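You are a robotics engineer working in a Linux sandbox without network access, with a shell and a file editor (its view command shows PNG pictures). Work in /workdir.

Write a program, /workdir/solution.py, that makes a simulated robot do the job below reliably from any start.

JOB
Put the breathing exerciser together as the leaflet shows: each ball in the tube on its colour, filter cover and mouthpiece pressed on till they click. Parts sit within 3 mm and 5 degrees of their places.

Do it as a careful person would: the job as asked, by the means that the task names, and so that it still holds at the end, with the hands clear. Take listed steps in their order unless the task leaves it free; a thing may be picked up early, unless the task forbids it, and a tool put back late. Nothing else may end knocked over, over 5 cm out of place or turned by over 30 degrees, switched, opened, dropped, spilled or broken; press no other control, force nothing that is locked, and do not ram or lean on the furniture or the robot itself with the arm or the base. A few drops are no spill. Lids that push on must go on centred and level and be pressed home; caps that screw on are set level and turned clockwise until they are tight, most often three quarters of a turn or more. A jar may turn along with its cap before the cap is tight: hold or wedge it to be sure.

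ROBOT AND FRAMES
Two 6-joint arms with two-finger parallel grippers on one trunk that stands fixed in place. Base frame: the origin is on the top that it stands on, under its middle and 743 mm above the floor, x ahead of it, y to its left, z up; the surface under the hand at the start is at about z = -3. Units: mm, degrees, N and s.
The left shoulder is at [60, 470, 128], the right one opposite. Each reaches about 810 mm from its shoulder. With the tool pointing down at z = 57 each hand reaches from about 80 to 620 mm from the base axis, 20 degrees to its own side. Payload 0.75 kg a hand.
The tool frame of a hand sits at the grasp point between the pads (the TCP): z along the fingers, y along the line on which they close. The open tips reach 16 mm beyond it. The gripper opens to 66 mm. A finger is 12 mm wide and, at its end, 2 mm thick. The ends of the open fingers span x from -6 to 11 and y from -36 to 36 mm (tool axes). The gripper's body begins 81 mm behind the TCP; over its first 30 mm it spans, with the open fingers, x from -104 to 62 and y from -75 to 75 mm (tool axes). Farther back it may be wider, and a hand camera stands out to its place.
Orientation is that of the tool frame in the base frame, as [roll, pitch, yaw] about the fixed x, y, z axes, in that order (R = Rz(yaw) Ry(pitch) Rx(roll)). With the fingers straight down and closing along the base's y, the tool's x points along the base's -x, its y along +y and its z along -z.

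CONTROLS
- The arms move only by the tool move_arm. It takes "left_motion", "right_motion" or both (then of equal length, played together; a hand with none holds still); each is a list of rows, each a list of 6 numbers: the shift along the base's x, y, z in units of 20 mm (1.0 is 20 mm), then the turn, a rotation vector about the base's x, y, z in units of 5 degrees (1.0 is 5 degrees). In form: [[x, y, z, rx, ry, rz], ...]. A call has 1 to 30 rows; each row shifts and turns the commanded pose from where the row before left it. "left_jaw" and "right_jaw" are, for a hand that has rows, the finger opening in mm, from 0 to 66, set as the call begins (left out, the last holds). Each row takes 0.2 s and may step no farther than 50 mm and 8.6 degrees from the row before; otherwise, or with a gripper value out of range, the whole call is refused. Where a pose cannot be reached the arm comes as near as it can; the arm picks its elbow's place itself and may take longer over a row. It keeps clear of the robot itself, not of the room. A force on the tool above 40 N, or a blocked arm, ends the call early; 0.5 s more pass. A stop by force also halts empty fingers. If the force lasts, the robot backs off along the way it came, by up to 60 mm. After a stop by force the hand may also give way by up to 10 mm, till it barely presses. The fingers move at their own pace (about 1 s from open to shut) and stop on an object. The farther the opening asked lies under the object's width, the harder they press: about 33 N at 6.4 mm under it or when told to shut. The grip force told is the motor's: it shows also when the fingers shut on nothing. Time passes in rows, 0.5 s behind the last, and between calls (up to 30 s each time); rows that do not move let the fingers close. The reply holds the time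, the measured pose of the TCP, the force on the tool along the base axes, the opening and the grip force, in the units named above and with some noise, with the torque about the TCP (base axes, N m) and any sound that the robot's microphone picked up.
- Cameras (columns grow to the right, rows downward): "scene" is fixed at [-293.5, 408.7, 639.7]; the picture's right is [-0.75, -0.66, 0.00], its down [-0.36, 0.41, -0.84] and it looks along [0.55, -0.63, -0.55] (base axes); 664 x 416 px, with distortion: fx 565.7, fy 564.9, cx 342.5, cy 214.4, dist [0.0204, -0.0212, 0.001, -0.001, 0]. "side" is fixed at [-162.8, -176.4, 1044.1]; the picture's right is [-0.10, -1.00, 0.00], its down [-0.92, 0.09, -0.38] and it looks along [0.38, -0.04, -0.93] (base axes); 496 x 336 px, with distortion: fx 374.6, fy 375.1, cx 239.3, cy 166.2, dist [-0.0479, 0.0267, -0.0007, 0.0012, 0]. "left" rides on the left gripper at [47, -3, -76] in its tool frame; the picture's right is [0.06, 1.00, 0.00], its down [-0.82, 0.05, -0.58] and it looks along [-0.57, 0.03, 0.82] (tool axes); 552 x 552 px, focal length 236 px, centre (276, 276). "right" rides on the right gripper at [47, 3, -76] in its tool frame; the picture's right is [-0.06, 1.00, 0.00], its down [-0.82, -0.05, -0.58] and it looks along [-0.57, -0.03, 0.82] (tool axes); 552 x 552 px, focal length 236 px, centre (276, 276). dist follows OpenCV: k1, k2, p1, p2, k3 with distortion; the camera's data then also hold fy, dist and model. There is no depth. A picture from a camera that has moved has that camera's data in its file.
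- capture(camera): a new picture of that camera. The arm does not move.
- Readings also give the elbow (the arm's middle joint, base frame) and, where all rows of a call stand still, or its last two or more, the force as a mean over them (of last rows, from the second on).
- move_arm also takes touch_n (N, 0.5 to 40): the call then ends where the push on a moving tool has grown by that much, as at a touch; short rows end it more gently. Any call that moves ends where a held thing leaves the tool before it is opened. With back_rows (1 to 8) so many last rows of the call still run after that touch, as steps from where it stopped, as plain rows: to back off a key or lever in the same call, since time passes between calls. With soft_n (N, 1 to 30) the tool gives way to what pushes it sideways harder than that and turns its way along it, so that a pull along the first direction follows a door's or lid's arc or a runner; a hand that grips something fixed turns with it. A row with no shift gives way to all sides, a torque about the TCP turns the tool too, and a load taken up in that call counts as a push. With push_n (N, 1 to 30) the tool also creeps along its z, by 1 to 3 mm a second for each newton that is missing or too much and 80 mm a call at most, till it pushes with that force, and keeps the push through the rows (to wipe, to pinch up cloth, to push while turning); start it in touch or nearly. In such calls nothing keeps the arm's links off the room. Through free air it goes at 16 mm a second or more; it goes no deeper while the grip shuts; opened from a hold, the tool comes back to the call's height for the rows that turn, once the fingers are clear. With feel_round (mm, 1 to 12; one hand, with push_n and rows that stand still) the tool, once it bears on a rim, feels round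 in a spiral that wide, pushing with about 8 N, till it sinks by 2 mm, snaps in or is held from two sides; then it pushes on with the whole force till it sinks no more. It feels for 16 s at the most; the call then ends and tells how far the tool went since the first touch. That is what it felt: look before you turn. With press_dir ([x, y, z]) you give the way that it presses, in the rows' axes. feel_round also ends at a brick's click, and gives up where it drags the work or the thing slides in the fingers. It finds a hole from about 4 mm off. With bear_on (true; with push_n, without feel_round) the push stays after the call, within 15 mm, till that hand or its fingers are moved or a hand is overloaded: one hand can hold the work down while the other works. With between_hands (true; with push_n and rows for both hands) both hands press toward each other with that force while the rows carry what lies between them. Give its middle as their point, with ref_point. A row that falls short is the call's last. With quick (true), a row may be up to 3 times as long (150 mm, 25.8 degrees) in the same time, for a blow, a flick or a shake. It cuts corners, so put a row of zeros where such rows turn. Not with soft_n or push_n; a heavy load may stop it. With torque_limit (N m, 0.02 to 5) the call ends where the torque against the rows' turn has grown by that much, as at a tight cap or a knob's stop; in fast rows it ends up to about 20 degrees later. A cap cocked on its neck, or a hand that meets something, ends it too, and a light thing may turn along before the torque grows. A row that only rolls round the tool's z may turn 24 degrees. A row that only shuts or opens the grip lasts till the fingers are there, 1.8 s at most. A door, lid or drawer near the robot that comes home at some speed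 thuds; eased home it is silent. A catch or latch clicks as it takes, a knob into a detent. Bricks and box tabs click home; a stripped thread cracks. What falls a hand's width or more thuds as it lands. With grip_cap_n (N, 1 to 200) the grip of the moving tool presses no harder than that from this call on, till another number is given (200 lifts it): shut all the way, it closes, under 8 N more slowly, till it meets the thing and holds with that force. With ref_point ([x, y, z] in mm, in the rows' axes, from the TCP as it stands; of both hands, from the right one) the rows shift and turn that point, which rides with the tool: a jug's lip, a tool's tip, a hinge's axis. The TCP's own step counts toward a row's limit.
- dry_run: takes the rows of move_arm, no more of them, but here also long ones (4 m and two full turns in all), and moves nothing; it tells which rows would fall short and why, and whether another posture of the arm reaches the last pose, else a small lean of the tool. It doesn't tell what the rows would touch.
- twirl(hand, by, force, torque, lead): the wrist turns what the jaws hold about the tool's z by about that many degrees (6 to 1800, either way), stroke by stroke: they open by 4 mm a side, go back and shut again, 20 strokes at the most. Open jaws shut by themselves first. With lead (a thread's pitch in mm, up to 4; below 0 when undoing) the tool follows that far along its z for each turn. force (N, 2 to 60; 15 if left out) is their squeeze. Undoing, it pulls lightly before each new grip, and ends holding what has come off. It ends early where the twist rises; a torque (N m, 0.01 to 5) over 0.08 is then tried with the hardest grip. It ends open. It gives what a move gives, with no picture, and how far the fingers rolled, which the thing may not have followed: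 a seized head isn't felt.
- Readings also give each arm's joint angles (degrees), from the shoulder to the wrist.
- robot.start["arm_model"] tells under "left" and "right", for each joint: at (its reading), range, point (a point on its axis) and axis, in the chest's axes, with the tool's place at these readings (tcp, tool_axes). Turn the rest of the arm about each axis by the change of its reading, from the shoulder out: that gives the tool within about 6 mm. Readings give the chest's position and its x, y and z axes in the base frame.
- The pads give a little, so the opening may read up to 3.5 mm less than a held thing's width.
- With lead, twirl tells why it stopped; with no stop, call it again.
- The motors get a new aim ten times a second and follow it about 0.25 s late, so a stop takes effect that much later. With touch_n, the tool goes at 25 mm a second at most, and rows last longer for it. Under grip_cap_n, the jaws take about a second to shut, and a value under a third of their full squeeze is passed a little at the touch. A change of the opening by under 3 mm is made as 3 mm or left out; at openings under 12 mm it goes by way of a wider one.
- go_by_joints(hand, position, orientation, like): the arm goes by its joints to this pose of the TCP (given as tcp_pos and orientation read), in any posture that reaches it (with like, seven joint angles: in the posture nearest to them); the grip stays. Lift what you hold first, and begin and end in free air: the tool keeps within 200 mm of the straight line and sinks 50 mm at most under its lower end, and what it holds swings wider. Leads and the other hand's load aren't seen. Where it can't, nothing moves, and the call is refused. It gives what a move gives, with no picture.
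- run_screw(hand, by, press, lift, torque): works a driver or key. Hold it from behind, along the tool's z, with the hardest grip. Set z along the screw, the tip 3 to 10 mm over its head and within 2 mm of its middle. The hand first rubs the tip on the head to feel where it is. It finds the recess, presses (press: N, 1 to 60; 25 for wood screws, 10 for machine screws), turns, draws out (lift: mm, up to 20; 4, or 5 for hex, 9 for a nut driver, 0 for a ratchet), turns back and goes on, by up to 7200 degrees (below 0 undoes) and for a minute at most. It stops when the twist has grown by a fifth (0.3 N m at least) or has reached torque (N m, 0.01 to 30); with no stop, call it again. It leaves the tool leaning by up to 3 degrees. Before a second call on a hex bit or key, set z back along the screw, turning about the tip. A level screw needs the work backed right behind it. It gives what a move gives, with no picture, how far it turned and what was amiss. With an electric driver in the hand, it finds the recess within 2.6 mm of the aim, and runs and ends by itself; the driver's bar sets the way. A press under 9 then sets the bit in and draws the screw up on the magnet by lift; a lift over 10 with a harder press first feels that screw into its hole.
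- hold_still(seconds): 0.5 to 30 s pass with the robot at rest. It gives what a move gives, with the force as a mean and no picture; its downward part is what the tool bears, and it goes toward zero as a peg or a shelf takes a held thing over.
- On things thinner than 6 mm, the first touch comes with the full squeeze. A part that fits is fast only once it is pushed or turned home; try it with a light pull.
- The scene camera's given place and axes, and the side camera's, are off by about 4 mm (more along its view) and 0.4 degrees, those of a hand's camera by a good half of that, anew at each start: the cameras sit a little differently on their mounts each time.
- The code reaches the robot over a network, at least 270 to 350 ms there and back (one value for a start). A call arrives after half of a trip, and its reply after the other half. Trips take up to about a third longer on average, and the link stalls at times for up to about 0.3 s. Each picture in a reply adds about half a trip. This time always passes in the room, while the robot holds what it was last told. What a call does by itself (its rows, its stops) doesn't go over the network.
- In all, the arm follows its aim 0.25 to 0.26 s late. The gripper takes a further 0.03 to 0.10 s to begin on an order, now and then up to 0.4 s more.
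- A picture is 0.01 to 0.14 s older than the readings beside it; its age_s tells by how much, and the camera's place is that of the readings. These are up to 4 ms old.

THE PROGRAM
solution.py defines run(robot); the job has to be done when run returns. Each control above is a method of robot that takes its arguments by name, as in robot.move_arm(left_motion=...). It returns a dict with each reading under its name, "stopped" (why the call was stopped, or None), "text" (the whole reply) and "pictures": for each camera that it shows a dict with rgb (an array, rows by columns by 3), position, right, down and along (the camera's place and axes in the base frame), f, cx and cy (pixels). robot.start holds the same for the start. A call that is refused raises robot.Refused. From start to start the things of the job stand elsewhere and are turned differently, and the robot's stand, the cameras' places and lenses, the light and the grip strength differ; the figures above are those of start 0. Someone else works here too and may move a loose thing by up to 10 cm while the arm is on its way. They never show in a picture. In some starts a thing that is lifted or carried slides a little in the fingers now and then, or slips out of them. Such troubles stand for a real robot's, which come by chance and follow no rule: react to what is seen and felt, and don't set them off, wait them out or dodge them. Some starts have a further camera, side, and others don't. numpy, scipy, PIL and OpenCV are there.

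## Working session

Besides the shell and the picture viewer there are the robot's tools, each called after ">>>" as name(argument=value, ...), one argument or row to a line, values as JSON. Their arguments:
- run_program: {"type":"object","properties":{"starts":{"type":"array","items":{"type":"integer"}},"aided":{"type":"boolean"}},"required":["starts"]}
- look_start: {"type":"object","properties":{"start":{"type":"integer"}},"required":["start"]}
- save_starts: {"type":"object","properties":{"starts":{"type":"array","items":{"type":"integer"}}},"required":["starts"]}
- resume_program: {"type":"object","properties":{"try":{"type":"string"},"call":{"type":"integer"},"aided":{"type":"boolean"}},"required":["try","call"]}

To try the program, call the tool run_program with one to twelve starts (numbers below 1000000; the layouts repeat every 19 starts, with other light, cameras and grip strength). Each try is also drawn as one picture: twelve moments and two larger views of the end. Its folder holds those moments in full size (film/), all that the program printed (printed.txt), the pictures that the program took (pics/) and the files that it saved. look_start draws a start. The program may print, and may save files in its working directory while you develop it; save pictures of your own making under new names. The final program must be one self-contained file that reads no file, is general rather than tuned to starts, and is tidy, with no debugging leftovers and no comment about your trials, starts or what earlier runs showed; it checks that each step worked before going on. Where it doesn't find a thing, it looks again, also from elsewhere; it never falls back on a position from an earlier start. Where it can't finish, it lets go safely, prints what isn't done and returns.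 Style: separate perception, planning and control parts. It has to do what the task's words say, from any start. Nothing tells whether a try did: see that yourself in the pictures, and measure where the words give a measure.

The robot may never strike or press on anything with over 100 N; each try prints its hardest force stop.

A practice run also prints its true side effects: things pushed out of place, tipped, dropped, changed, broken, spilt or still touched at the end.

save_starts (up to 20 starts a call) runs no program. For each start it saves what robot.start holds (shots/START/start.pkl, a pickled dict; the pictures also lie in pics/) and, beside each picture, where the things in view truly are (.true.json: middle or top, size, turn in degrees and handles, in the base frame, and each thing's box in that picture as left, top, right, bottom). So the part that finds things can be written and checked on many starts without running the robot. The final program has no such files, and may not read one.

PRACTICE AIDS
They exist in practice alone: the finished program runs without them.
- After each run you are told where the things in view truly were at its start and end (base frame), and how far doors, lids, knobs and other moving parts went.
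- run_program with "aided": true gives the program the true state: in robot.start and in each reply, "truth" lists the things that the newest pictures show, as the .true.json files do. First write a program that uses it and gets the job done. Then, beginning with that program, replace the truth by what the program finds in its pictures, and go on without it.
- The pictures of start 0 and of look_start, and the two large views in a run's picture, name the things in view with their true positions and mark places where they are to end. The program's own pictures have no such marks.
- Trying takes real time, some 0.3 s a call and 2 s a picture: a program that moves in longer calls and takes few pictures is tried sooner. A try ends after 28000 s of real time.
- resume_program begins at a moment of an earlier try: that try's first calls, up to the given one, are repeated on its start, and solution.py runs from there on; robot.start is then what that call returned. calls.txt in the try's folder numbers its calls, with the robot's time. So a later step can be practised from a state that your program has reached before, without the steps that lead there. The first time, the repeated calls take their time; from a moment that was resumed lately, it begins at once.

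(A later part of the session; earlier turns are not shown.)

```bash
cd /workdir && cat src/a_geometry.py src/b_arm_model.py src/g_search.py src/h_world.py
```

```text
"""Puts the breathing exerciser together.

Sections: geometry, arm model, shapes, perception, planning, control and the job itself.
Lengths are in mm and angles in radians; a pose is a 4 x 4 matrix in the base frame.
"""
import itertools
from contextlib import suppress
from dataclasses import dataclass, replace
from functools import cache, cached_property

import cv2
import numpy as np
from scipy import ndimage, sparse
from scipy.optimize import nnls
from scipy.sparse.csgraph import connected_components, dijkstra
from scipy.spatial.transform import Rotation

# ======================================================================================
# Geometry
# ======================================================================================

DEG = np.pi / 180
X, Y, Z = range(3)
UP = np.array([0.0, 0.0, 1.0])


def norm(v):
    return np.linalg.norm(v, axis=-1)


def unit(v):
    return v / (norm(v)[..., None] + 1e-12)


def make_pose(rotation=np.eye(3), position=np.zeros(3)):
    rotation, position = np.asarray(rotation), np.asarray(position)
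    pose = np.zeros(np.broadcast_shapes(rotation.shape[:-2], position.shape[:-1]) + (4, 4))
    pose[..., :3, :3], pose[..., :3, 3], pose[..., 3, 3] = rotation, position, 1
    return pose


def shift(x=0.0, y=0.0, z=0.0):
    return make_pose(position=np.stack(np.broadcast_arrays(x, y, z), -1))


def turn(axis, angle):
    i, j = (axis + 1) % 3, (axis + 2) % 3
    pose = np.tile(np.eye(4), np.shape(angle) + (1, 1))
    pose[..., i, i] = pose[..., j, j] = np.cos(angle)
    pose[..., j, i], pose[..., i, j] = np.sin(angle), -np.sin(angle)
    return pose


def inverse(pose):
    back = np.swapaxes(pose[..., :3, :3], -1, -2)
    return make_pose(back, -(back @ pose[..., :3, 3:])[..., 0])


def apply(pose, points):
    """Points (n, 3) under one pose, or under each of a stack of poses."""
    return points @ np.swapaxes(pose[..., :3, :3], -1, -2) + pose[..., None, :3, 3]


def nudge(pose, step):
    """The pose shifted by step[:3] and turned about its origin by the vector step[3:]."""
    step = np.asarray(step, float)
    spin = Rotation.from_rotvec(step[..., 3:]).as_matrix()
    return make_pose(spin @ pose[..., :3, :3], pose[..., :3, 3] + step[..., :3])


def step_between(start, end):
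    """The step for which nudge(start, step) is end."""
    spin = Rotation.from_matrix(end[..., :3, :3] @ np.swapaxes(start[..., :3, :3], -1, -2))
    return np.concatenate([end[..., :3, 3] - start[..., :3, 3], spin.as_rotvec()], -1)


def swing(start, end):
    """The shortest turn, as a vector, that takes one direction to another."""
    axis = np.cross(start, end)
    return unit(axis) * np.arctan2(norm(axis), start @ end)


def cross_matrix(v):
    return np.cross(np.eye(3), v[..., None, :])


def grid(*axes):
    """All combinations of the values, one to a row."""
    return np.stack(np.meshgrid(*axes, indexing="ij"), -1).reshape(-1, len(axes)).astype(float)


# ======================================================================================
# Arm model
# ======================================================================================

HANDS = ("left", "right")
SHOULDER = {"left": np.array([60.0, 470.0, 128.0]), "right": np.array([60.0, -470.0, 128.0])}
JOINT_AXES = (Z, Y, Y, Z, Y, Z)
UPPER_ARM, ELBOW_OFFSET, FOREARM, HAND_LENGTH = 300.0, 60.0, 300.0, 199.7
LINKS = shift([0, ELBOW_OFFSET, 0, 0, 0, 0], 0, [0, UPPER_ARM, FOREARM, 0, 0, HAND_LENGTH])
# The part of each joint's range that keeps off its stops and off singular postures.
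JOINT_LOW, JOINT_HIGH = DEG * np.array([[-150, -70, 33, -160, 16, -165],
                                        [150, 66, 168, 160, 120, 165]])


def nominal_joints(hand, tool):
    """Joint angles of the ideal arm for tool poses; NaN where they are out of reach."""
    wrist = tool[..., :3, 3] - HAND_LENGTH * tool[..., :3, Z] - SHOULDER[hand]
    upper, kink = np.hypot(UPPER_ARM, ELBOW_OFFSET), np.arctan2(ELBOW_OFFSET, UPPER_ARM)
    cosine = (norm(wrist) ** 2 - upper ** 2 - FOREARM ** 2) / (2 * upper * FOREARM)
    bend = np.arccos(np.where(abs(cosine) <= 1, cosine, np.nan))
    waist = np.arctan2(wrist[..., Y], wrist[..., X])
    lean = (np.arctan2(norm(wrist[..., :2]), wrist[..., Z])
            - np.arctan2(FOREARM * np.sin(bend), upper + FOREARM * np.cos(bend)))
    rest = turn(Y, -lean - bend) @ turn(Z, -waist) @ tool
    return np.stack([waist, lean - kink, bend + kink,
                     np.arctan2(rest[..., Y, Z], rest[..., X, Z]),
                     np.arccos(np.clip(rest[..., Z, Z], -1, 1)),
                     np.arctan2(rest[..., Z, Y], -rest[..., Z, X])], -1)


def joint_margin(joints):
    """How far the joints are from leaving their ranges; below zero outside them."""
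    return np.nan_to_num(np.minimum(joints - JOINT_LOW, JOINT_HIGH - joints).min(-1), nan=-1.0)


class ArmModel:
    """Where an arm truly is for given joint readings.

    errors holds a small shift and turn ahead of each joint and, last, of the camera's mount.
    """

    def __init__(self, hand, mount=np.eye(4)):
        self.hand, self.nominal_mount = hand, mount
        self.errors = np.zeros((7, 6))

    @property
    def mount(self):
        return nudge(self.nominal_mount, self.errors[6])

    def move_by(self, move):
        shoulder = make_pose(position=SHOULDER[self.hand])
        self.errors[0] = step_between(shoulder, move @ nudge(shoulder, self.errors[0]))

    def frames(self, joints):
        """The frame of each joint, ahead of its turn, and last that of the tool."""
        pose, frames = make_pose(position=SHOULDER[self.hand]), []
        for k, error in enumerate(nudge(np.eye(4), self.errors[:6])):
            frames.append(pose @ error)
            pose = frames[-1] @ turn(JOINT_AXES[k], joints[..., k]) @ LINKS[k]
        return np.stack(np.broadcast_arrays(*frames, pose), -3)

    def tool(self, joints):
        return self.frames(joints)[..., 6, :, :]

    def camera(self, joints):
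        return self.tool(joints) @ self.mount

    def joints(self, tool):
        """The joint readings at which the tool has the given poses."""
        wanted = joints = nominal_joints(self.hand, tool)
        for _ in range(4):
            error = wanted - nominal_joints(self.hand, self.tool(joints))
            joints = joints + (error + np.pi) % (2 * np.pi) - np.pi
        return joints

    def jacobian(self, joints, point):
        """Shift of a point that rides on the tool, and the tool's turn, for each joint."""
        frames = self.frames(joints)[:6]
        axes = frames[range(6), :3, JOINT_AXES]
        return np.hstack([np.cross(axes, point - frames[:, :3, 3]), axes]).T


# ======================================================================================
# Perception: finding things
# ======================================================================================

CELL = 3.0
TABLE_LOW, TABLE_HIGH = np.array([-60.0, -780.0]), np.array([780.0, 720.0])
# What there is to find, in the order of search, and the rating from which it counts as seen.
INVENTORY = {BASE: 1, BOARD: 1, BRIDGE: 1, MOUTHPIECE: 1, **dict.fromkeys(BALLS.values(), 1),
             FILTER: 1, TUBE: 3, COVER: 1}
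LEAST_RATING = dict.fromkeys(INVENTORY, 0.38) | {BASE: 0.25, TUBE: 0.22}


class ColourMap:
    """Tells, for level slices over the table, where the views agree on a colour."""

    def __init__(self, views):
        self.views, self.slices = views, {}

    def slice(self, height):
        if height not in self.slices:
            size = tuple(((TABLE_HIGH - TABLE_LOW) / CELL).astype(int))
            to_base = np.array([[CELL, 0, TABLE_LOW[X]], [0, CELL, TABLE_LOW[Y]],
                                [0, 0, height], [0, 0, 1]])
            votes = np.zeros((len(LABEL) + 1,) + size[::-1], np.float32)
            rows, columns = np.indices(size[::-1])
            for view in self.views:
                warp = view.lens @ inverse(view.pose)[:3] @ to_base
                labels = cv2.warpPerspective(view.labels, warp, size,
                                             flags=cv2.INTER_NEAREST | cv2.WARP_INVERSE_MAP)
                depth = warp[2, 0] * columns + warp[2, 1] * rows + warp[2, 2]
                votes[labels, rows, columns] += (depth > 30) * 300 / np.maximum(depth, 300)
            self.slices[height] = votes / (votes[1:].sum(0) + 0.4)
        return self.slices[height]

    @cached_property
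    def table(self):
        """1 within the outline of the wooden top."""
        wood = np.uint8(self.slice(0)[LABEL["wood"]] > 0.5)
        patches = cv2.findContours(cv2.erode(wood, np.ones((3, 3))), cv2.RETR_EXTERNAL,
                                   cv2.CHAIN_APPROX_SIMPLE)[0]
        patches = [patch for patch in patches if cv2.contourArea(patch) > 1000]
        return cv2.fillConvexPoly(0 * wood, cv2.convexHull(np.vstack(patches)), 1) if patches else wood

    def candidates(self, shape, rest, known, count):
        """The likeliest places for a shape in one attitude, away from the known things."""
        turned = not shape.is_round or abs(rest[Z, Z]) < 0.9
        radius = norm(shape.half_size)
        yaws = np.linspace(0, np.pi, int(6 + radius / 5) if turned else 1, endpoint=False)
        span = np.arange(-int(radius / CELL) - 4, int(radius / CELL) + 5) * CELL
        level = Thing(shape, rest).middle[Z]
        heights = [level * 0.5, level, level * 1.6] if level > 40 else [
            apply(rest, UP[None] * shape.solids[0].profile[:, 1].mean())[0, Z]]
        scores = []
        for yaw in yaws:
            thing, score = Thing(shape, turn(Z, yaw) @ rest), 0
            for height in heights:
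                gaps = thing.distance(grid(span, span, [height])).reshape(len(span), -1).T
                inside, around = gaps < -1, (gaps > 3) & (gaps < 12)
                votes = self.slice(5 * round(height / 5 + 0.6))[LABEL[shape.colour]]
                score += cv2.filter2D(votes, -1, inside / inside.sum() - around / around.sum())
            scores.append(score / len(heights))
        best, yaw, found = np.max(scores, 0) * self.table, yaws[np.argmax(scores, 0)], []
        peaks = np.argwhere((best > 0.18) & (best == ndimage.maximum_filter(best, 7)))
        for row, column in sorted(peaks, key=lambda peak: -best[tuple(peak)]):
            place = shift(*(TABLE_LOW + CELL * np.array([column, row])))
            thing = Thing(shape, place @ turn(Z, yaw[row, column]) @ rest)
            if len(found) < count and not overlaps(thing, known + found):
                found.append(thing)
        return found


def core_points(thing):
    """Points that lie well inside a thing's main solid."""
    solid = max(thing.shape.solids, key=lambda s: (s.radius + sum(s.core)) * (s.top - s.bottom))
    sizes = np.r_[np.add(solid.core, solid.radius * 0.6), (solid.top - solid.bottom) / 2]
    points = grid(*[np.linspace(-1, 1, 3 + int(size / 15)) * max(0.7 * size, size - 7)
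                    for size in sizes])
    return apply(thing.pose, points + UP * (solid.top + solid.bottom) / 2)


def overlaps(thing, others):
    return any(np.mean(other.distance(core_points(thing)) < 0) > 0.25
               or np.mean(thing.distance(core_points(other)) < 0) > 0.5 for other in others)


def best_views(thing, views, others, count):
    """The views that show most of a thing, and largest."""
    points = core_points(thing)
    worth = [np.mean((view.labels_at(points) > 0) & unhidden(points, view.pose[:3, 3], others))
             / norm(view.pose[:3, 3] - thing.middle) for view in views]
    return [views[k] for k in np.argsort(worth)[::-1][:count] if worth[k] > 0]


def colour_share(thing, views, others):
    """How much of what shows of a thing has its colour; None if too little of it shows."""
    points = core_points(thing)
    labels = np.concatenate([view.labels_at(points)[unhidden(points, view.pose[:3, 3], others)]
                             for view in views])
    labels = labels[labels > 0]
    if len(labels) < min(0.3 * len(points), 15):
        return None
    share = np.mean(labels == LABEL[thing.shape.colour])
    return share + 0.5 * (thing.shape is TUBE) * np.mean(labels == LABEL["white"])


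def fit_resting(thing, views, others, reach, slack=1.0):
    """Fits a thing that rests on something level, and rates how well it shows from 0 to 1.

    slack is the doubt in its height.
    """
    thing, support = fit(thing, views, [8, 8, slack, slack / 5, slack / 5, 8], reach, others)
    return thing, support * (colour_share(thing, views, others) or 0)


def search(shape, colours, known, count, slack):
    """Up to count things of a shape beside the known ones, best first."""
    rated = []
    for rest, handicap in zip(shape.rests, (1, 0.93, 0.93)):
        upright = abs(rest[Z, Z]) > 0.9
        ends_differ = shape in (BASE, BOARD) or not (upright or shape in (TUBE, FILTER))
        for guess in colours.candidates(shape, rest, known, count + 1):
            guess.pose[Z, 3] += ground_under(guess, known)
            views = best_views(guess, colours.views, known, 5)
            about = make_pose(position=guess.middle)
            for yaw in (0, np.pi)[:1 + ends_differ] if views else ():
                thing = Thing(shape, about @ turn(Z, yaw) @ inverse(about) @ guess.pose)
                thing, rating = fit_resting(thing, views, known, 9, slack)
                rated.append((handicap * rating, thing))
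    found = []
    for rating, thing in sorted(rated, key=lambda pair: -pair[0]):
        if rating > LEAST_RATING[shape] and len(found) < count and not overlaps(thing, known + found):
            found.append(thing)
    return found


def ground_under(thing, known):
    foot = np.array([[*thing.middle[:2], BOARD_PLATE / 2]])
    return max((other.shape.solids[0].top for other in known
                if other.shape in (BOARD, BASE) and other.distance(foot)[0] < 1), default=0.0)


def find_leaflet(points, views):
    """The leaflet's stand, from the points that lie in a plane with its lean; None if none do."""
    points = points[(points[:, Z] > 5) & (points[:, Z] < 275) & (norm(points) < 1000)]
    frames = turn(Z, np.arange(0, 360, 0.5) * DEG) @ turn(X, np.pi / 2 - LEAFLET_LEAN)
    best = None
    for frame in frames:
        local = apply(inverse(frame), points)
        near = abs(local[:, None, Z] - local[:, Z]) < 4
        if near.any() and (best is None or near.sum(1).max() > len(best[1])):
            best = frame, local[near[near.sum(1).argmax()]]
    if best is None or len(best[1]) < 25:
        return None
    sheet = Thing(LEAFLET, best[0] @ shift(*np.percentile(best[1], (1, 99), axis=0).mean(0)))
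    sheet, _ = fit(sheet, best_views(sheet, views, [], 6), [30, 15, 1, 0.5, 0.5, 1], 35,
                   frame=sheet.pose)
    return Thing(STAND, sheet.pose)


class World:
    """What is known of the table. Once it is levelled, the table's top is at z = 0."""

    def __init__(self):
        self.fixtures = ([Thing(MAST, np.eye(4))]
                         + [Thing(PEDESTAL, shift(*SHOULDER[hand][:2])) for hand in HANDS])
        self.loose = []
        self.seated = []
        self.carried = None

    def of_shape(self, shape):
        return [thing for thing in self.loose if thing.shape is shape]

    @property
    def base(self):
        return self.of_shape(BASE)[0]

    def in_seat(self, seat, raised=0.0):
        return Thing(seat.shape, self.base.pose @ shift(*seat.place) @ shift(z=raised))

    def things(self, but=None):
        assembled = [self.in_seat(seat) for seat in self.seated if self.of_shape(BASE)]
        return self.fixtures + assembled + [thing for thing in self.loose if thing is not but]

    def find_fixtures(self, views, points):
        stand = find_leaflet(points, views)
        self.fixtures += [stand] if stand else []
        for pot in ColourMap(views).candidates(POT, POT.rests[0], self.fixtures, 1):
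            self.fixtures.append(Thing(PLANT, pot.pose))

    def find_missing(self, views, slack=1.5):
        colours = ColourMap(views)
        for shape, count in INVENTORY.items():
            count -= len(self.of_shape(shape)) + sum(seat.shape is shape for seat in self.seated)
            count -= shape is self.carried
            if count > 0:
                self.loose += search(shape, colours, self.things(), count, slack)

    def track(self, thing, views, reach):
        """Updates a thing from new views. Tells if it is there, or None if they don't show it."""
        others = self.things(but=thing)
        views = best_views(thing, views, others, 5)
        if not views or colour_share(thing, views, others) is None:
            return None
        if thing.shape is BASE:
            whole = Thing(assembly(tuple(self.seated)), thing.pose)
            apart = [other for other in self.fixtures + self.loose if other is not thing]
            fitted, support = fit(whole, views, [8, 8, 1, 0.2, 0.2, 8], reach, apart)
            rating = support * (colour_share(Thing(BASE, fitted.pose), views, others) or 0)
        else:
            slack = 0.15 if thing.shape is TUBE and len(views) == 1 else 1
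            fitted, rating = fit_resting(thing, views, others, reach, slack)
        if rating < 0.7 * LEAST_RATING[thing.shape]:
            return False
        thing.pose = fitted.pose
        return True

    def seen_at(self, seat, views):
        """The part of a filled seat as the views show it at or near its place, or None."""
        home = self.in_seat(seat)
        others = [other for other in self.things() if norm(other.middle - home.middle) > 12]
        views = best_views(home, views, others, 4)
        seen, support = fit(home, views, [2, 2, 4, 3, 3, 1], 5, others)
        if support > 0.4 and (seat.shape is TUBE or (colour_share(seen, views, others) or 0) > 0.4):
            return seen
        return None

    def sits_home(self, seat, views):
        seen = self.seen_at(seat, views)
        return seen is not None and norm(seen.middle - self.in_seat(seat).middle) < 4

    def refresh(self, views):
        self.loose = [thing for thing in self.loose if self.track(thing, views, 6) is not False]
        self.find_missing(views)

    def level(self):
        """Moves everything so that the things' feet lie at z = 0, and returns that move."""
        places = np.array([[*thing.middle[:2], 1] for thing in self.loose]).reshape(-1, 3)
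        heights = np.array([thing.lowest - ground_under(thing, self.things(but=thing))
                            if thing.shape.is_round else thing.pose[Z, 3] for thing in self.loose])
        weights = np.ones(len(heights))
        for _ in range(8):
            plane = np.linalg.solve((places.T * weights) @ places + np.diag([5e3, 5e3, 1e-2]),
                                    (places.T * weights) @ heights)
            weights = 1 / (1 + (places @ plane - heights) ** 2)
        move = nudge(np.eye(4), [0, 0, -plane[2], -plane[1], plane[0], 0])
        for thing in self.loose + self.fixtures[3:]:
            thing.pose = move @ thing.pose
        for thing in self.loose:
            thing.pose = steadied(thing, ground_under(thing, self.things(but=thing)))
        return move


def steadied(thing, ground):
    """The pose nearest to a thing's in which it rests on level ground of the given height."""
    rest, about = thing.rest, make_pose(position=thing.middle)
    rise = ground + Thing(thing.shape, rest).middle[Z] - thing.middle[Z]
    step = np.r_[rise * UP, swing(thing.pose[:3, :3] @ rest[Z, :3], UP)]
    return nudge(about, step) @ inverse(about) @ thing.pose


def part_in_fingers(held, view):
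    """A held part's pose in the tool frame as the view shows it. The view learns what it hides."""
    tool = view.model.tool(view.joints)
    expected = Thing(held.shape, tool @ held.pose)
    pads = tool @ shift(PAD_X, 0, TIP_Z - HOLDS[held.shape].lead)
    near, near_support = fit(expected, [view], [2, 0.3, 2, 1, 3, 1], 4, frame=pads)
    far, far_support = fit(expected, [view], [6, 0.3, 6, 1, 12, 1], 12, frame=pads)
    seen = max((0.4, expected), (near_support, near), (far_support - 0.05, far),
               key=lambda pair: pair[0])[1]
    view.blank_out(seen)
    return Thing(held.shape, inverse(tool) @ seen.pose)


def shows_ball(ball, view):
    """Whether a view down a tube shows the ball at its foot."""
    span = np.linspace(-5, 5, 7)
    return np.mean(view.labels_at(ball.middle + grid(span, span, [5])) == LABEL[ball.shape.colour]) > 0.3
```

```bash
cd /workdir && cat exp/dev.py exp/off.py exp/s.sh exp/t_lead.py exp/v.py build.sh; ls runs/012_start5 | head
```

```text
# ---------------- dev only
import pickle as _pk, time as _time, traceback as _tb
np.set_printoptions(suppress=True,linewidth=220,precision=1)
_L=None;_R=None
def _log(*a): print(f'[{len(_R.log)-1:3d} {_R.t:5.0f}]',*a,file=_L,flush=True)
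class Rec:
    def __init__(s,robot): s.robot=robot;s.start=robot.start;s.Refused=robot.Refused;s.log=[('start',{},robot.start)];s.t=0;s.notes=[]
    def __getattr__(s,n):
        def f(**k):
            r=getattr(s.robot,n)(**k);s.t=r.get('t',s.t)
            q=dict(r);q['pictures']={c:{**p,'rgb':cv2.imencode('.png',p['rgb'])[1]} for c,p in r.get('pictures',{}).items()};s.log.append((n,k,q))
            if n!='capture':
                x=[l for l in r['text'].splitlines() if not l.startswith(('left','right','chest','t:'))]
                if r.get('stopped') or any(w in r['text'].lower() for w in('sound','heard','click','thud','micro')): _log('  TEXT',x)
            return r
        return f
def _wrap(owner,name,post):
    f=getattr(owner,name) if owner else globals()[name]
    def g(*a,**k):
        t=_time.process_time();n=len(_R.log)
        r=f(*a,**k);post(r,_time.process_time()-t,len(_R.log)-n,*a,**k);return r
    setattr(owner,name,g) if owner else globals().__setitem__(name,g)
_D6=np.array([1,1,1,DEG,DEG,DEG])
def _tilt(T): return round(float(np.arccos(np.clip(-T[2,2],-1,1))/DEG))
def _home(r,t,n,arm,goal,point,d,tol): _log('  home_in',n,step_between(goal@shift(*point),arm.tool@shift(*point))/_D6)
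_wrap(Arm,'home_in',_home)
def _sink(r,t,n,arm,*a): _log('    sink/press',np.round(a[-1],1),(arm.tool@arm.held.pose)[:3,3] if arm.held else arm.tool[:3,3],'F',arm.force,'gap',arm.gap)
_wrap(Arm,'press',_sink)
_wrap(Arm,'set_gap',lambda r,t,n,arm,g,**k:_log('  gap',g,arm.gap,arm.reply[arm.hand+'_grasp_force']))
_wrap(Job,'travel',lambda r,t,n,j,arm,T,*a:_log('  travel',arm.hand,T[:3,3],'err',step_between(T,arm.tool)/_D6,f'{t:.1f}s'))
_wrap(World,'refresh',lambda r,t,n,w,*a,**k:_log('refresh',f'{t:.1f}s',*[f'{x.shape.name}{x.middle}t{180-_tilt(x.pose)}' for x in w.loose]))
_wrap(Job,'insert',lambda r,t,n,j,arm,seat,o:_log('  PUSH',seat.name,r,f'short {arm.height_over(j.world.in_seat(seat)):.1f}',((arm.tool@arm.held.pose)[:2,3]-j.world.in_seat(seat).pose[:2,3]),n))
import sys as _sys
_inch0=Arm.inch
def _inch(arm,*a):
    r=_inch0(arm,*a)
    if _sys._getframe(1).f_code.co_name=='sink': _sink(0,0,0,arm,0)
    return r
Arm.inch=_inch
_wrap(World,'sits_home',lambda r,t,n,w,seat,v:_log('  HOME',seat.name,r))
_wrap(None,'shows_ball',lambda r,t,n,b,v:_log('  BALL',r,np.bincount(v.labels_at(b.middle+grid(np.linspace(-5,5,7),np.linspace(-5,5,7),[5])))))
_fit0=fit
def fit(thing,views,spread,reach,others=(),frame=None):
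    r=_fit0(thing,views,spread,reach,others,frame)
    if len(views)<=2 and not (frame is not None and reach==12 and norm(r[0].pose[:3,3]-_R.notes[-1]['p1'][:3,3])<.5):
        _log('  fit',thing.shape.name,'held' if frame is not None else '',r[0].middle,'d',r[0].middle-thing.middle,step_between(thing.pose,r[0].pose)[3:]/DEG,f'{r[1]:.2f}')
        _R.notes.append(dict(shape=thing.shape.name,seated=[x.name for x in _R.job.world.seated],p0=thing.pose.copy(),p1=r[0].pose.copy(),views=[v.index for v in views],spread=spread,reach=reach,others=[(o.shape.name,o.pose.copy()) for o in others],frame=frame,sup=r[1]))
    return r
def _look(r,t,n,arm): r.index=len(_R.log)-1
_wrap(Arm,'look',_look)
_pick0=Job.pick
def _pick(j,arm,tr):
    _log('PICK',tr.part.shape.name,tr.hand,f'cost {tr.cost:.1f}',tr.part.middle,'->',tr.target.middle,'tilt',_tilt(tr.pick),_tilt(tr.place),'held',tr.held.pose[:3,3]);return _pick0(j,arm,tr)
Job.pick=_pick
def _sb(s,*a): Exception.__init__(s,*a);_log('SETBACK',*a)
Setback.__init__=_sb
_init0=Job.__init__
def _init(j,robot): _R.job=j;_init0(j,robot)
Job.__init__=_init
_run0=run
def run(robot):
    global _L,_R
    _L=open('dev.txt','w');_R=Rec(robot)
    try: _run0(_R)
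    except Exception: print(_tb.format_exc()[-700:]);_log(_tb.format_exc())
    finally:
        _pk.dump(_R.log,open('log.pkl','wb'));_pk.dump(({h:m.errors for h,m in _R.job.models.items()},_R.notes),open('cal2.pkl','wb'));_log('END cpu',_time.process_time())
import os; os.environ.setdefault('OMP_NUM_THREADS','1')
import pickle,sys,time,glob
sys.path.insert(0,'/workdir')
from mont import mont
for _f in sorted(glob.glob('/workdir/src/*.py')): exec(compile(open(_f).read(),_f,'exec'))
np.set_printoptions(suppress=True,linewidth=200,precision=2)
D6=np.array([1,1,1,DEG,DEG,DEG])
def load(run,cal=True):
    L=pickle.load(open(f'/workdir/runs/{run}/log.pkl','rb'));s=L[0][2]
    models={h:ArmModel(h,inverse(tool_reading(s,h))@picture_pose(s['pictures'][h])) for h in HANDS}
    f=f'/workdir/runs/{run}/cal2.pkl';pts=None
    if cal and os.path.exists(f):
        E,pts=pickle.load(open(f,'rb'))
        for h in HANDS: models[h].errors=E[h]
    views=[];last=s;tr={}
    for i,(n,k,r) in enumerate(L):
        if len(views)<=22:
            for t in r.get('truth') or []: tr[t['name'],tuple(np.round(np.array(t['centre'])/(1 if 'tube' in t['name'] else 1e4)))]=t
        if n=='capture' and k['camera'] in HANDS:
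            h=k['camera'];P=r['pictures'][h]
            if P['rgb'].ndim<3: P['rgb']=cv2.imdecode(P['rgb'],1)
            v=View(r['pictures'][h],models[h],last[h+'_finger_gap']);v.index=i;v.truth=r.get('truth');views.append(v)
        elif n!='capture': last=r
    return views,models,list(tr.values()),pts
def loadold(run,calrun=None):
    L=pickle.load(open(f'/workdir/runs/{run}/log.pkl','rb'));models={}
    for h,(M,e) in pickle.load(open(f'/workdir/runs/{calrun or run}/cal.pkl','rb')).items(): models[h]=ArmModel(h,M);models[h].errors=e
    views=[View(e['pic'],models[e['cam']],e['r'][e['cam']+'_finger_gap']) for e in L if e['kind']=='pic' and e['cam'] in HANDS]
    return views,models,L[0]['r']['truth']
PAL=np.array([(60,0,0),(200,170,120),(0,230,230),(255,255,255),(0,0,0),(0,60,255),(170,0,220),(255,0,0),(255,240,0),(0,170,0),(150,70,30)],np.uint8)
def shape_of(n): return {'exerciser base':BASE,'clear tube':TUBE,'top bridge':BRIDGE,'filter':FILTER,'filter cover':COVER,'mouthpiece':MOUTHPIECE,**{c+' ball':BALLS[c] for c in BALLS},'drying board':globals().get('BOARD')}.get(n)
def true_thing(t):
    sh=shape_of(t['name'])
    if sh is None: return None
    tilt=0 if 'ball' in t['name'] else t['tilt']
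    return Thing(sh,shift(*t['centre'])@turn(Z,t['yaw']*DEG)@turn(Y,tilt*DEG)@shift(z=-sh.height/2))
def overlay(thing,view,others=(),size=480,pad=1.25,g=0.8,at=None,r=None):
    p,_,lab=visible_edges(thing,view,others)
    if len(p)<3: return np.zeros((size,size,3),np.uint8)
    px=view.project(p);c=(px.max(0)+px.min(0))/2 if at is None else view.project(at[None])[0];r=r or max(np.ptp(px,axis=0).max()/2*pad,12);k=size/2/r
    im=cv2.warpAffine((255*(view.rgb/255.)**g).astype(np.uint8),np.array([[k,0,size/2-k*c[0]],[0,k,size/2-k*c[1]]]),(size,size),flags=cv2.INTER_CUBIC)
    ok=sample(view.clear,px[None])[0]
    for q,l,o in zip((px-c)*k+size/2,lab,ok):
        if abs(q).max()<1e4: cv2.circle(im,tuple((q*8).astype(int)),8,((255,0,255) if l else (0,255,0)) if o else (255,0,0),-1,cv2.LINE_AA,3)
    return im
#!/bin/bash
# s.sh run from to : dev.txt lines between calls
awk -v a=$2 -v b=$3 '{n=substr($0,2,4)+0; if(n>=a&&n<=b)print}' /workdir/runs/$1/dev.txt | sed -E 's/^\[ *([0-9]+) +[0-9]+\] +/\1 /; s/ +/ /g; s/\[ /[/g' | cut -c1-${4:-150}
exec(open('/workdir/exp/off.py').read())
np.set_printoptions(precision=2,linewidth=250)
def replay(run):
    L=pickle.load(open(f'/workdir/runs/{run}/log.pkl','rb'));s=L[0][2];out=[]
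    for h in HANDS:
        q=nominal_joints(h,tool_reading(s,h));C=ArmModel(h).tool(q+DEG*np.array([0,-.55,-.1,0,0,0]));t=0
        for i,(n,k,r) in enumerate(L):
            if h+'_motion' in k:
                cs=[nominal_joints(h,C)]
                for row in k[h+'_motion']: C=nudge(C,np.array(row)*Arm.ROW_UNITS);cs.append(nominal_joints(h,C))
                q2=nominal_joints(h,tool_reading(r,h));out.append((i,h,np.array(cs),q,q2,r));q=q2
    return sorted(out,key=lambda o:o[0])
if __name__=='__main__':
  for i,h,cs,q,q2,r in replay(sys.argv[1]):
    if int(sys.argv[2])<=i<=int(sys.argv[3]): print(i,h[0],len(cs)-1,'last',((cs[-1]-cs[-2])/DEG)[[0,1,2,3,4]],'moved',((q2-q)/DEG)[:5],'lead',(cs[-1]-q2)/DEG,'q',(q2/DEG).round()[[1,2,4]])
# show fits: v.py run call_indices...
exec(open('/workdir/exp/off.py').read())
SHAPES={x.name:x for x in [*INVENTORY,MAST,PEDESTAL,STAND,PLANT,LEAFLET]}
SEATS={x.name:x for st in STEPS for x in st}
def shp(n): return assembly(tuple(SEATS[k] for k in n.get('seated',list(SEATS)[:3]))) if n['shape']=='exerciser' else SHAPES[n['shape']]
if __name__=='__main__':
  ims=[]
  for arg in sys.argv[1:]:
    if '_' in arg: views,models,tr,notes=load(arg);V={v.index:v for v in views};continue
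    i=int(arg.rstrip('fz'))
    if not arg.endswith('z'): ims.append(cv2.resize(V[i].rgb,(480,480)))
    if not arg.endswith('f'):
      for n in notes:
        if i in n['views'] and n['reach']!=12: ims.append(overlay(Thing(shp(n),n['p1']),V[i],[Thing(SHAPES[a],b) for a,b in n['others']]))
    cv2.putText(ims[-1],arg,(5,20),0,.7,(255,0,255),2)
  mont(ims,'/workdir/tmp/a.png',4,0.85)
#!/bin/bash
cd /workdir; cat src/*.py > solution.py; [ "$1" = final ] || cat exp/dev.py >> solution.py; python -m py_compile solution.py && wc -l solution.py
cal2.pkl
calls.txt
dev.txt
film
film.png
log.pkl
pics
printed.txt
solution.py
```

```bash
cd /workdir && exp/s.sh 012_start5 392 425 170; python exp/t_lead.py 012_start5 398 419
```

```text
392 TEXT ['heard: snap']
392 sink/press 3.5 [184.1 24. 39. ] F [-0.9 -1.5 8.1] gap 38.6
394 gap 55.0 54.7 0.1
396 fit exerciser [238. 80. 62.4] d [-0.4 -0.8 0.2] [-0.1 0.1 -0. ] 0.72
396 fit filter cover [183.5 22.5 35.8] d [-0.6 -0.6 1.4] [0.5 -0.3 -0. ] 0.72
396 HOME filter cover True
396 PICK mouthpiece right cost 3.9 [175.6 -257.4 12.5] -> [183.9 23.2 65.3] tilt 23 70 held [27.2 0. 17.6]
397 travel right [176.1 -288.1 74.4] err [1.1 2. -0.2 -0.1 -0.1 0. ] 0.1s
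398 gap 39 38.6 0.2
399 fit mouthpiece [175.2 -258.9 12.3] d [-0.4 -1.5 -0.2] [-0. 0. 0.2] 0.80
401 fit mouthpiece [174.8 -259. 12.7] d [-0.4 -0.1 0.4] [-0. 0. -0.] 0.82
416 SETBACK a move was refused: row 2 steps farther than a row can; nothing moved
417 travel right [170.6 -355.5 140. ] err [86.1 236.5 13.9 58.8 -12.2 3.9] 0.0s
418 gap 66 65.8 0.0
419 travel right [193.8 -333.7 323.4] err [-15.6 269.8 58.2 6.5 43.1 -19.6] 0.0s
421 travel right [250.3 -565.8 191.4] err [-87.5 245.9 69.5 25.4 18.7 -23.9] 0.0s
423 travel right [319.4 -418.3 187.8] err [16.1 100.5 47.1 2.5 33.5 -22. ] 0.0s
425 travel right [126.9 -446.8 266.4] err [-50.7 177.5 73.9 29.7 2.9 -16.1] 0.0s
398 r 1 last [0. 0. 0. 0. 0.] moved [-0.25 -0.48  0.37  0.56 -0.21] lead [-0.91  0.02  0.33  1.1   0.   -1.72] q [-28. 153.  43.]
400 r 2 last [ 1.32  3.43  0.8   2.49 -3.9 ] moved [ 2.11  6.27  1.93  4.24 -7.59] lead [-0.4   0.56  0.51  1.87 -0.36 -2.28] q [-22. 155.  35.]
402 r 1 last [ 1.83  5.88  0.38  5.06 -5.18] moved [ 0.65  1.22  0.38  1.11 -1.6 ] lead [ 0.77  5.23  0.52  5.81 -3.93 -6.08] q [-21. 155.  34.]
403 r 1 last [ 2.11  4.87  0.34  4.14 -4.87] moved [ 0.04  0.13 -0.08 -0.07  0.11] lead [ 2.84  9.97  0.93 10.02 -8.92 -9.26] q [-21. 155.  34.]
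404 r 1 last [ 2.07  4.75  0.41  4.45 -4.97] moved [0. 0. 0. 0. 0.] lead [  4.91  14.72   1.34  14.47 -13.89 -12.68] q [-21. 155.  34.]
405 r 1 last [ 2.06  4.74  0.41  4.94 -4.96] moved [0. 0. 0. 0. 0.] lead [  6.97  19.46   1.75  19.42 -18.86 -16.59] q [-21. 155.  34.]
406 r 1 last [ 2.06  4.73  0.41  6.15 -4.95] moved [0. 0. 0. 0. 0.] lead [  9.03  24.2    2.16  25.57 -23.8  -21.71] q [-21. 155.  34.]
407 r 1 last [ 2.06  4.72  0.41 10.83 -4.9 ] moved [0. 0. 0. 0. 0.] lead [ 11.09  28.92   2.57  36.39 -28.7  -31.49] q [-21. 155.  34.]
408 r 1 last [ 2.05  4.71  0.41 81.05 -3.84] moved [-0.03 -0.02  0.01  0.    0.01] lead [  13.16   33.65    2.97  117.44  -32.55 -111.47] q [-21. 155.  34.]
409 r 1 last [   2.08    4.71    0.4  -282.      3.92] moved [0. 0. 0. 0. 0.] lead [  15.24   38.36    3.37 -164.56  -28.63 -188.41] q [-21. 155.  34.]
410 r 1 last [ 2.08  4.7   0.4  10.67  4.92] moved [0. 0. 0. 0. 0.] lead [  17.32   43.06    3.78 -153.89  -23.71 -198.01] q [-21. 155.  34.]
411 r 1 last [2.08 4.69 0.4  6.13 4.98] moved [0. 0. 0. 0. 0.] lead [  19.4    47.75    4.18 -147.76  -18.73 -203.06] q [-21. 155.  34.]
412 r 1 last [2.08 4.68 0.41 4.95 5.  ] moved [  0.34  -1.15   1.02 -11.02   0.81] lead [  21.13   53.58    3.57 -131.79  -14.55 -214.31] q [-22. 156.  35.]
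413 r 1 last [ 0.22  0.47 -0.61 11.72  2.76] moved [  1.83  -2.83   0.09 -11.17   1.12] lead [  19.52   56.88    2.87 -108.9   -12.9  -235.77] q [-25. 156.  36.]
414 r 1 last [-1.6  -0.75 -1.44 17.67  0.57] moved [ 1.33 -1.04 -0.61 -6.48  4.85] lead [  16.6    57.17    2.04  -84.74  -17.18 -262.29] q [-26. 156.  41.]
415 r 1 last [-4.25 -2.12 -1.68 22.26  3.  ] moved [-1.96 -0.05 -3.39 -1.92 10.38] lead [  14.3    55.1     3.75  -60.57  -24.56 -290.52] q [-26. 152.  51.]
416 r 1 last [-3.24 -6.93  0.09 19.19  6.87] moved [-2.43 -1.28 -4.65  0.7  13.03] lead [  13.49   49.45    8.49  -42.08  -30.73 -313.93] q [-27. 148.  64.]
417 r 10 last [ -0.36  -1.99  -1.31 243.01   3.37] moved [  1.81  19.44 -13.13  83.35 -30.08] lead [  8.51  12.82  10.16  32.11 -29.92 -39.72] q [ -8. 135.  34.]
418 r 1 last [0. 0. 0. 0. 0.] moved [ 0.03  0.33 -0.23  0.19  0.5 ] lead [  8.47  12.49  10.39  31.92 -30.43 -39.53] q [ -7. 134.  34.]
419 r 21 last [-0.11 -0.87 -1.58 -3.82  3.67] moved [   9.58   35.54 -100.49  -27.9    91.05] lead [ -7.17 -49.89  65.76 -53.04 -17.95 -67.84] q [ 28.  34. 125.]
```

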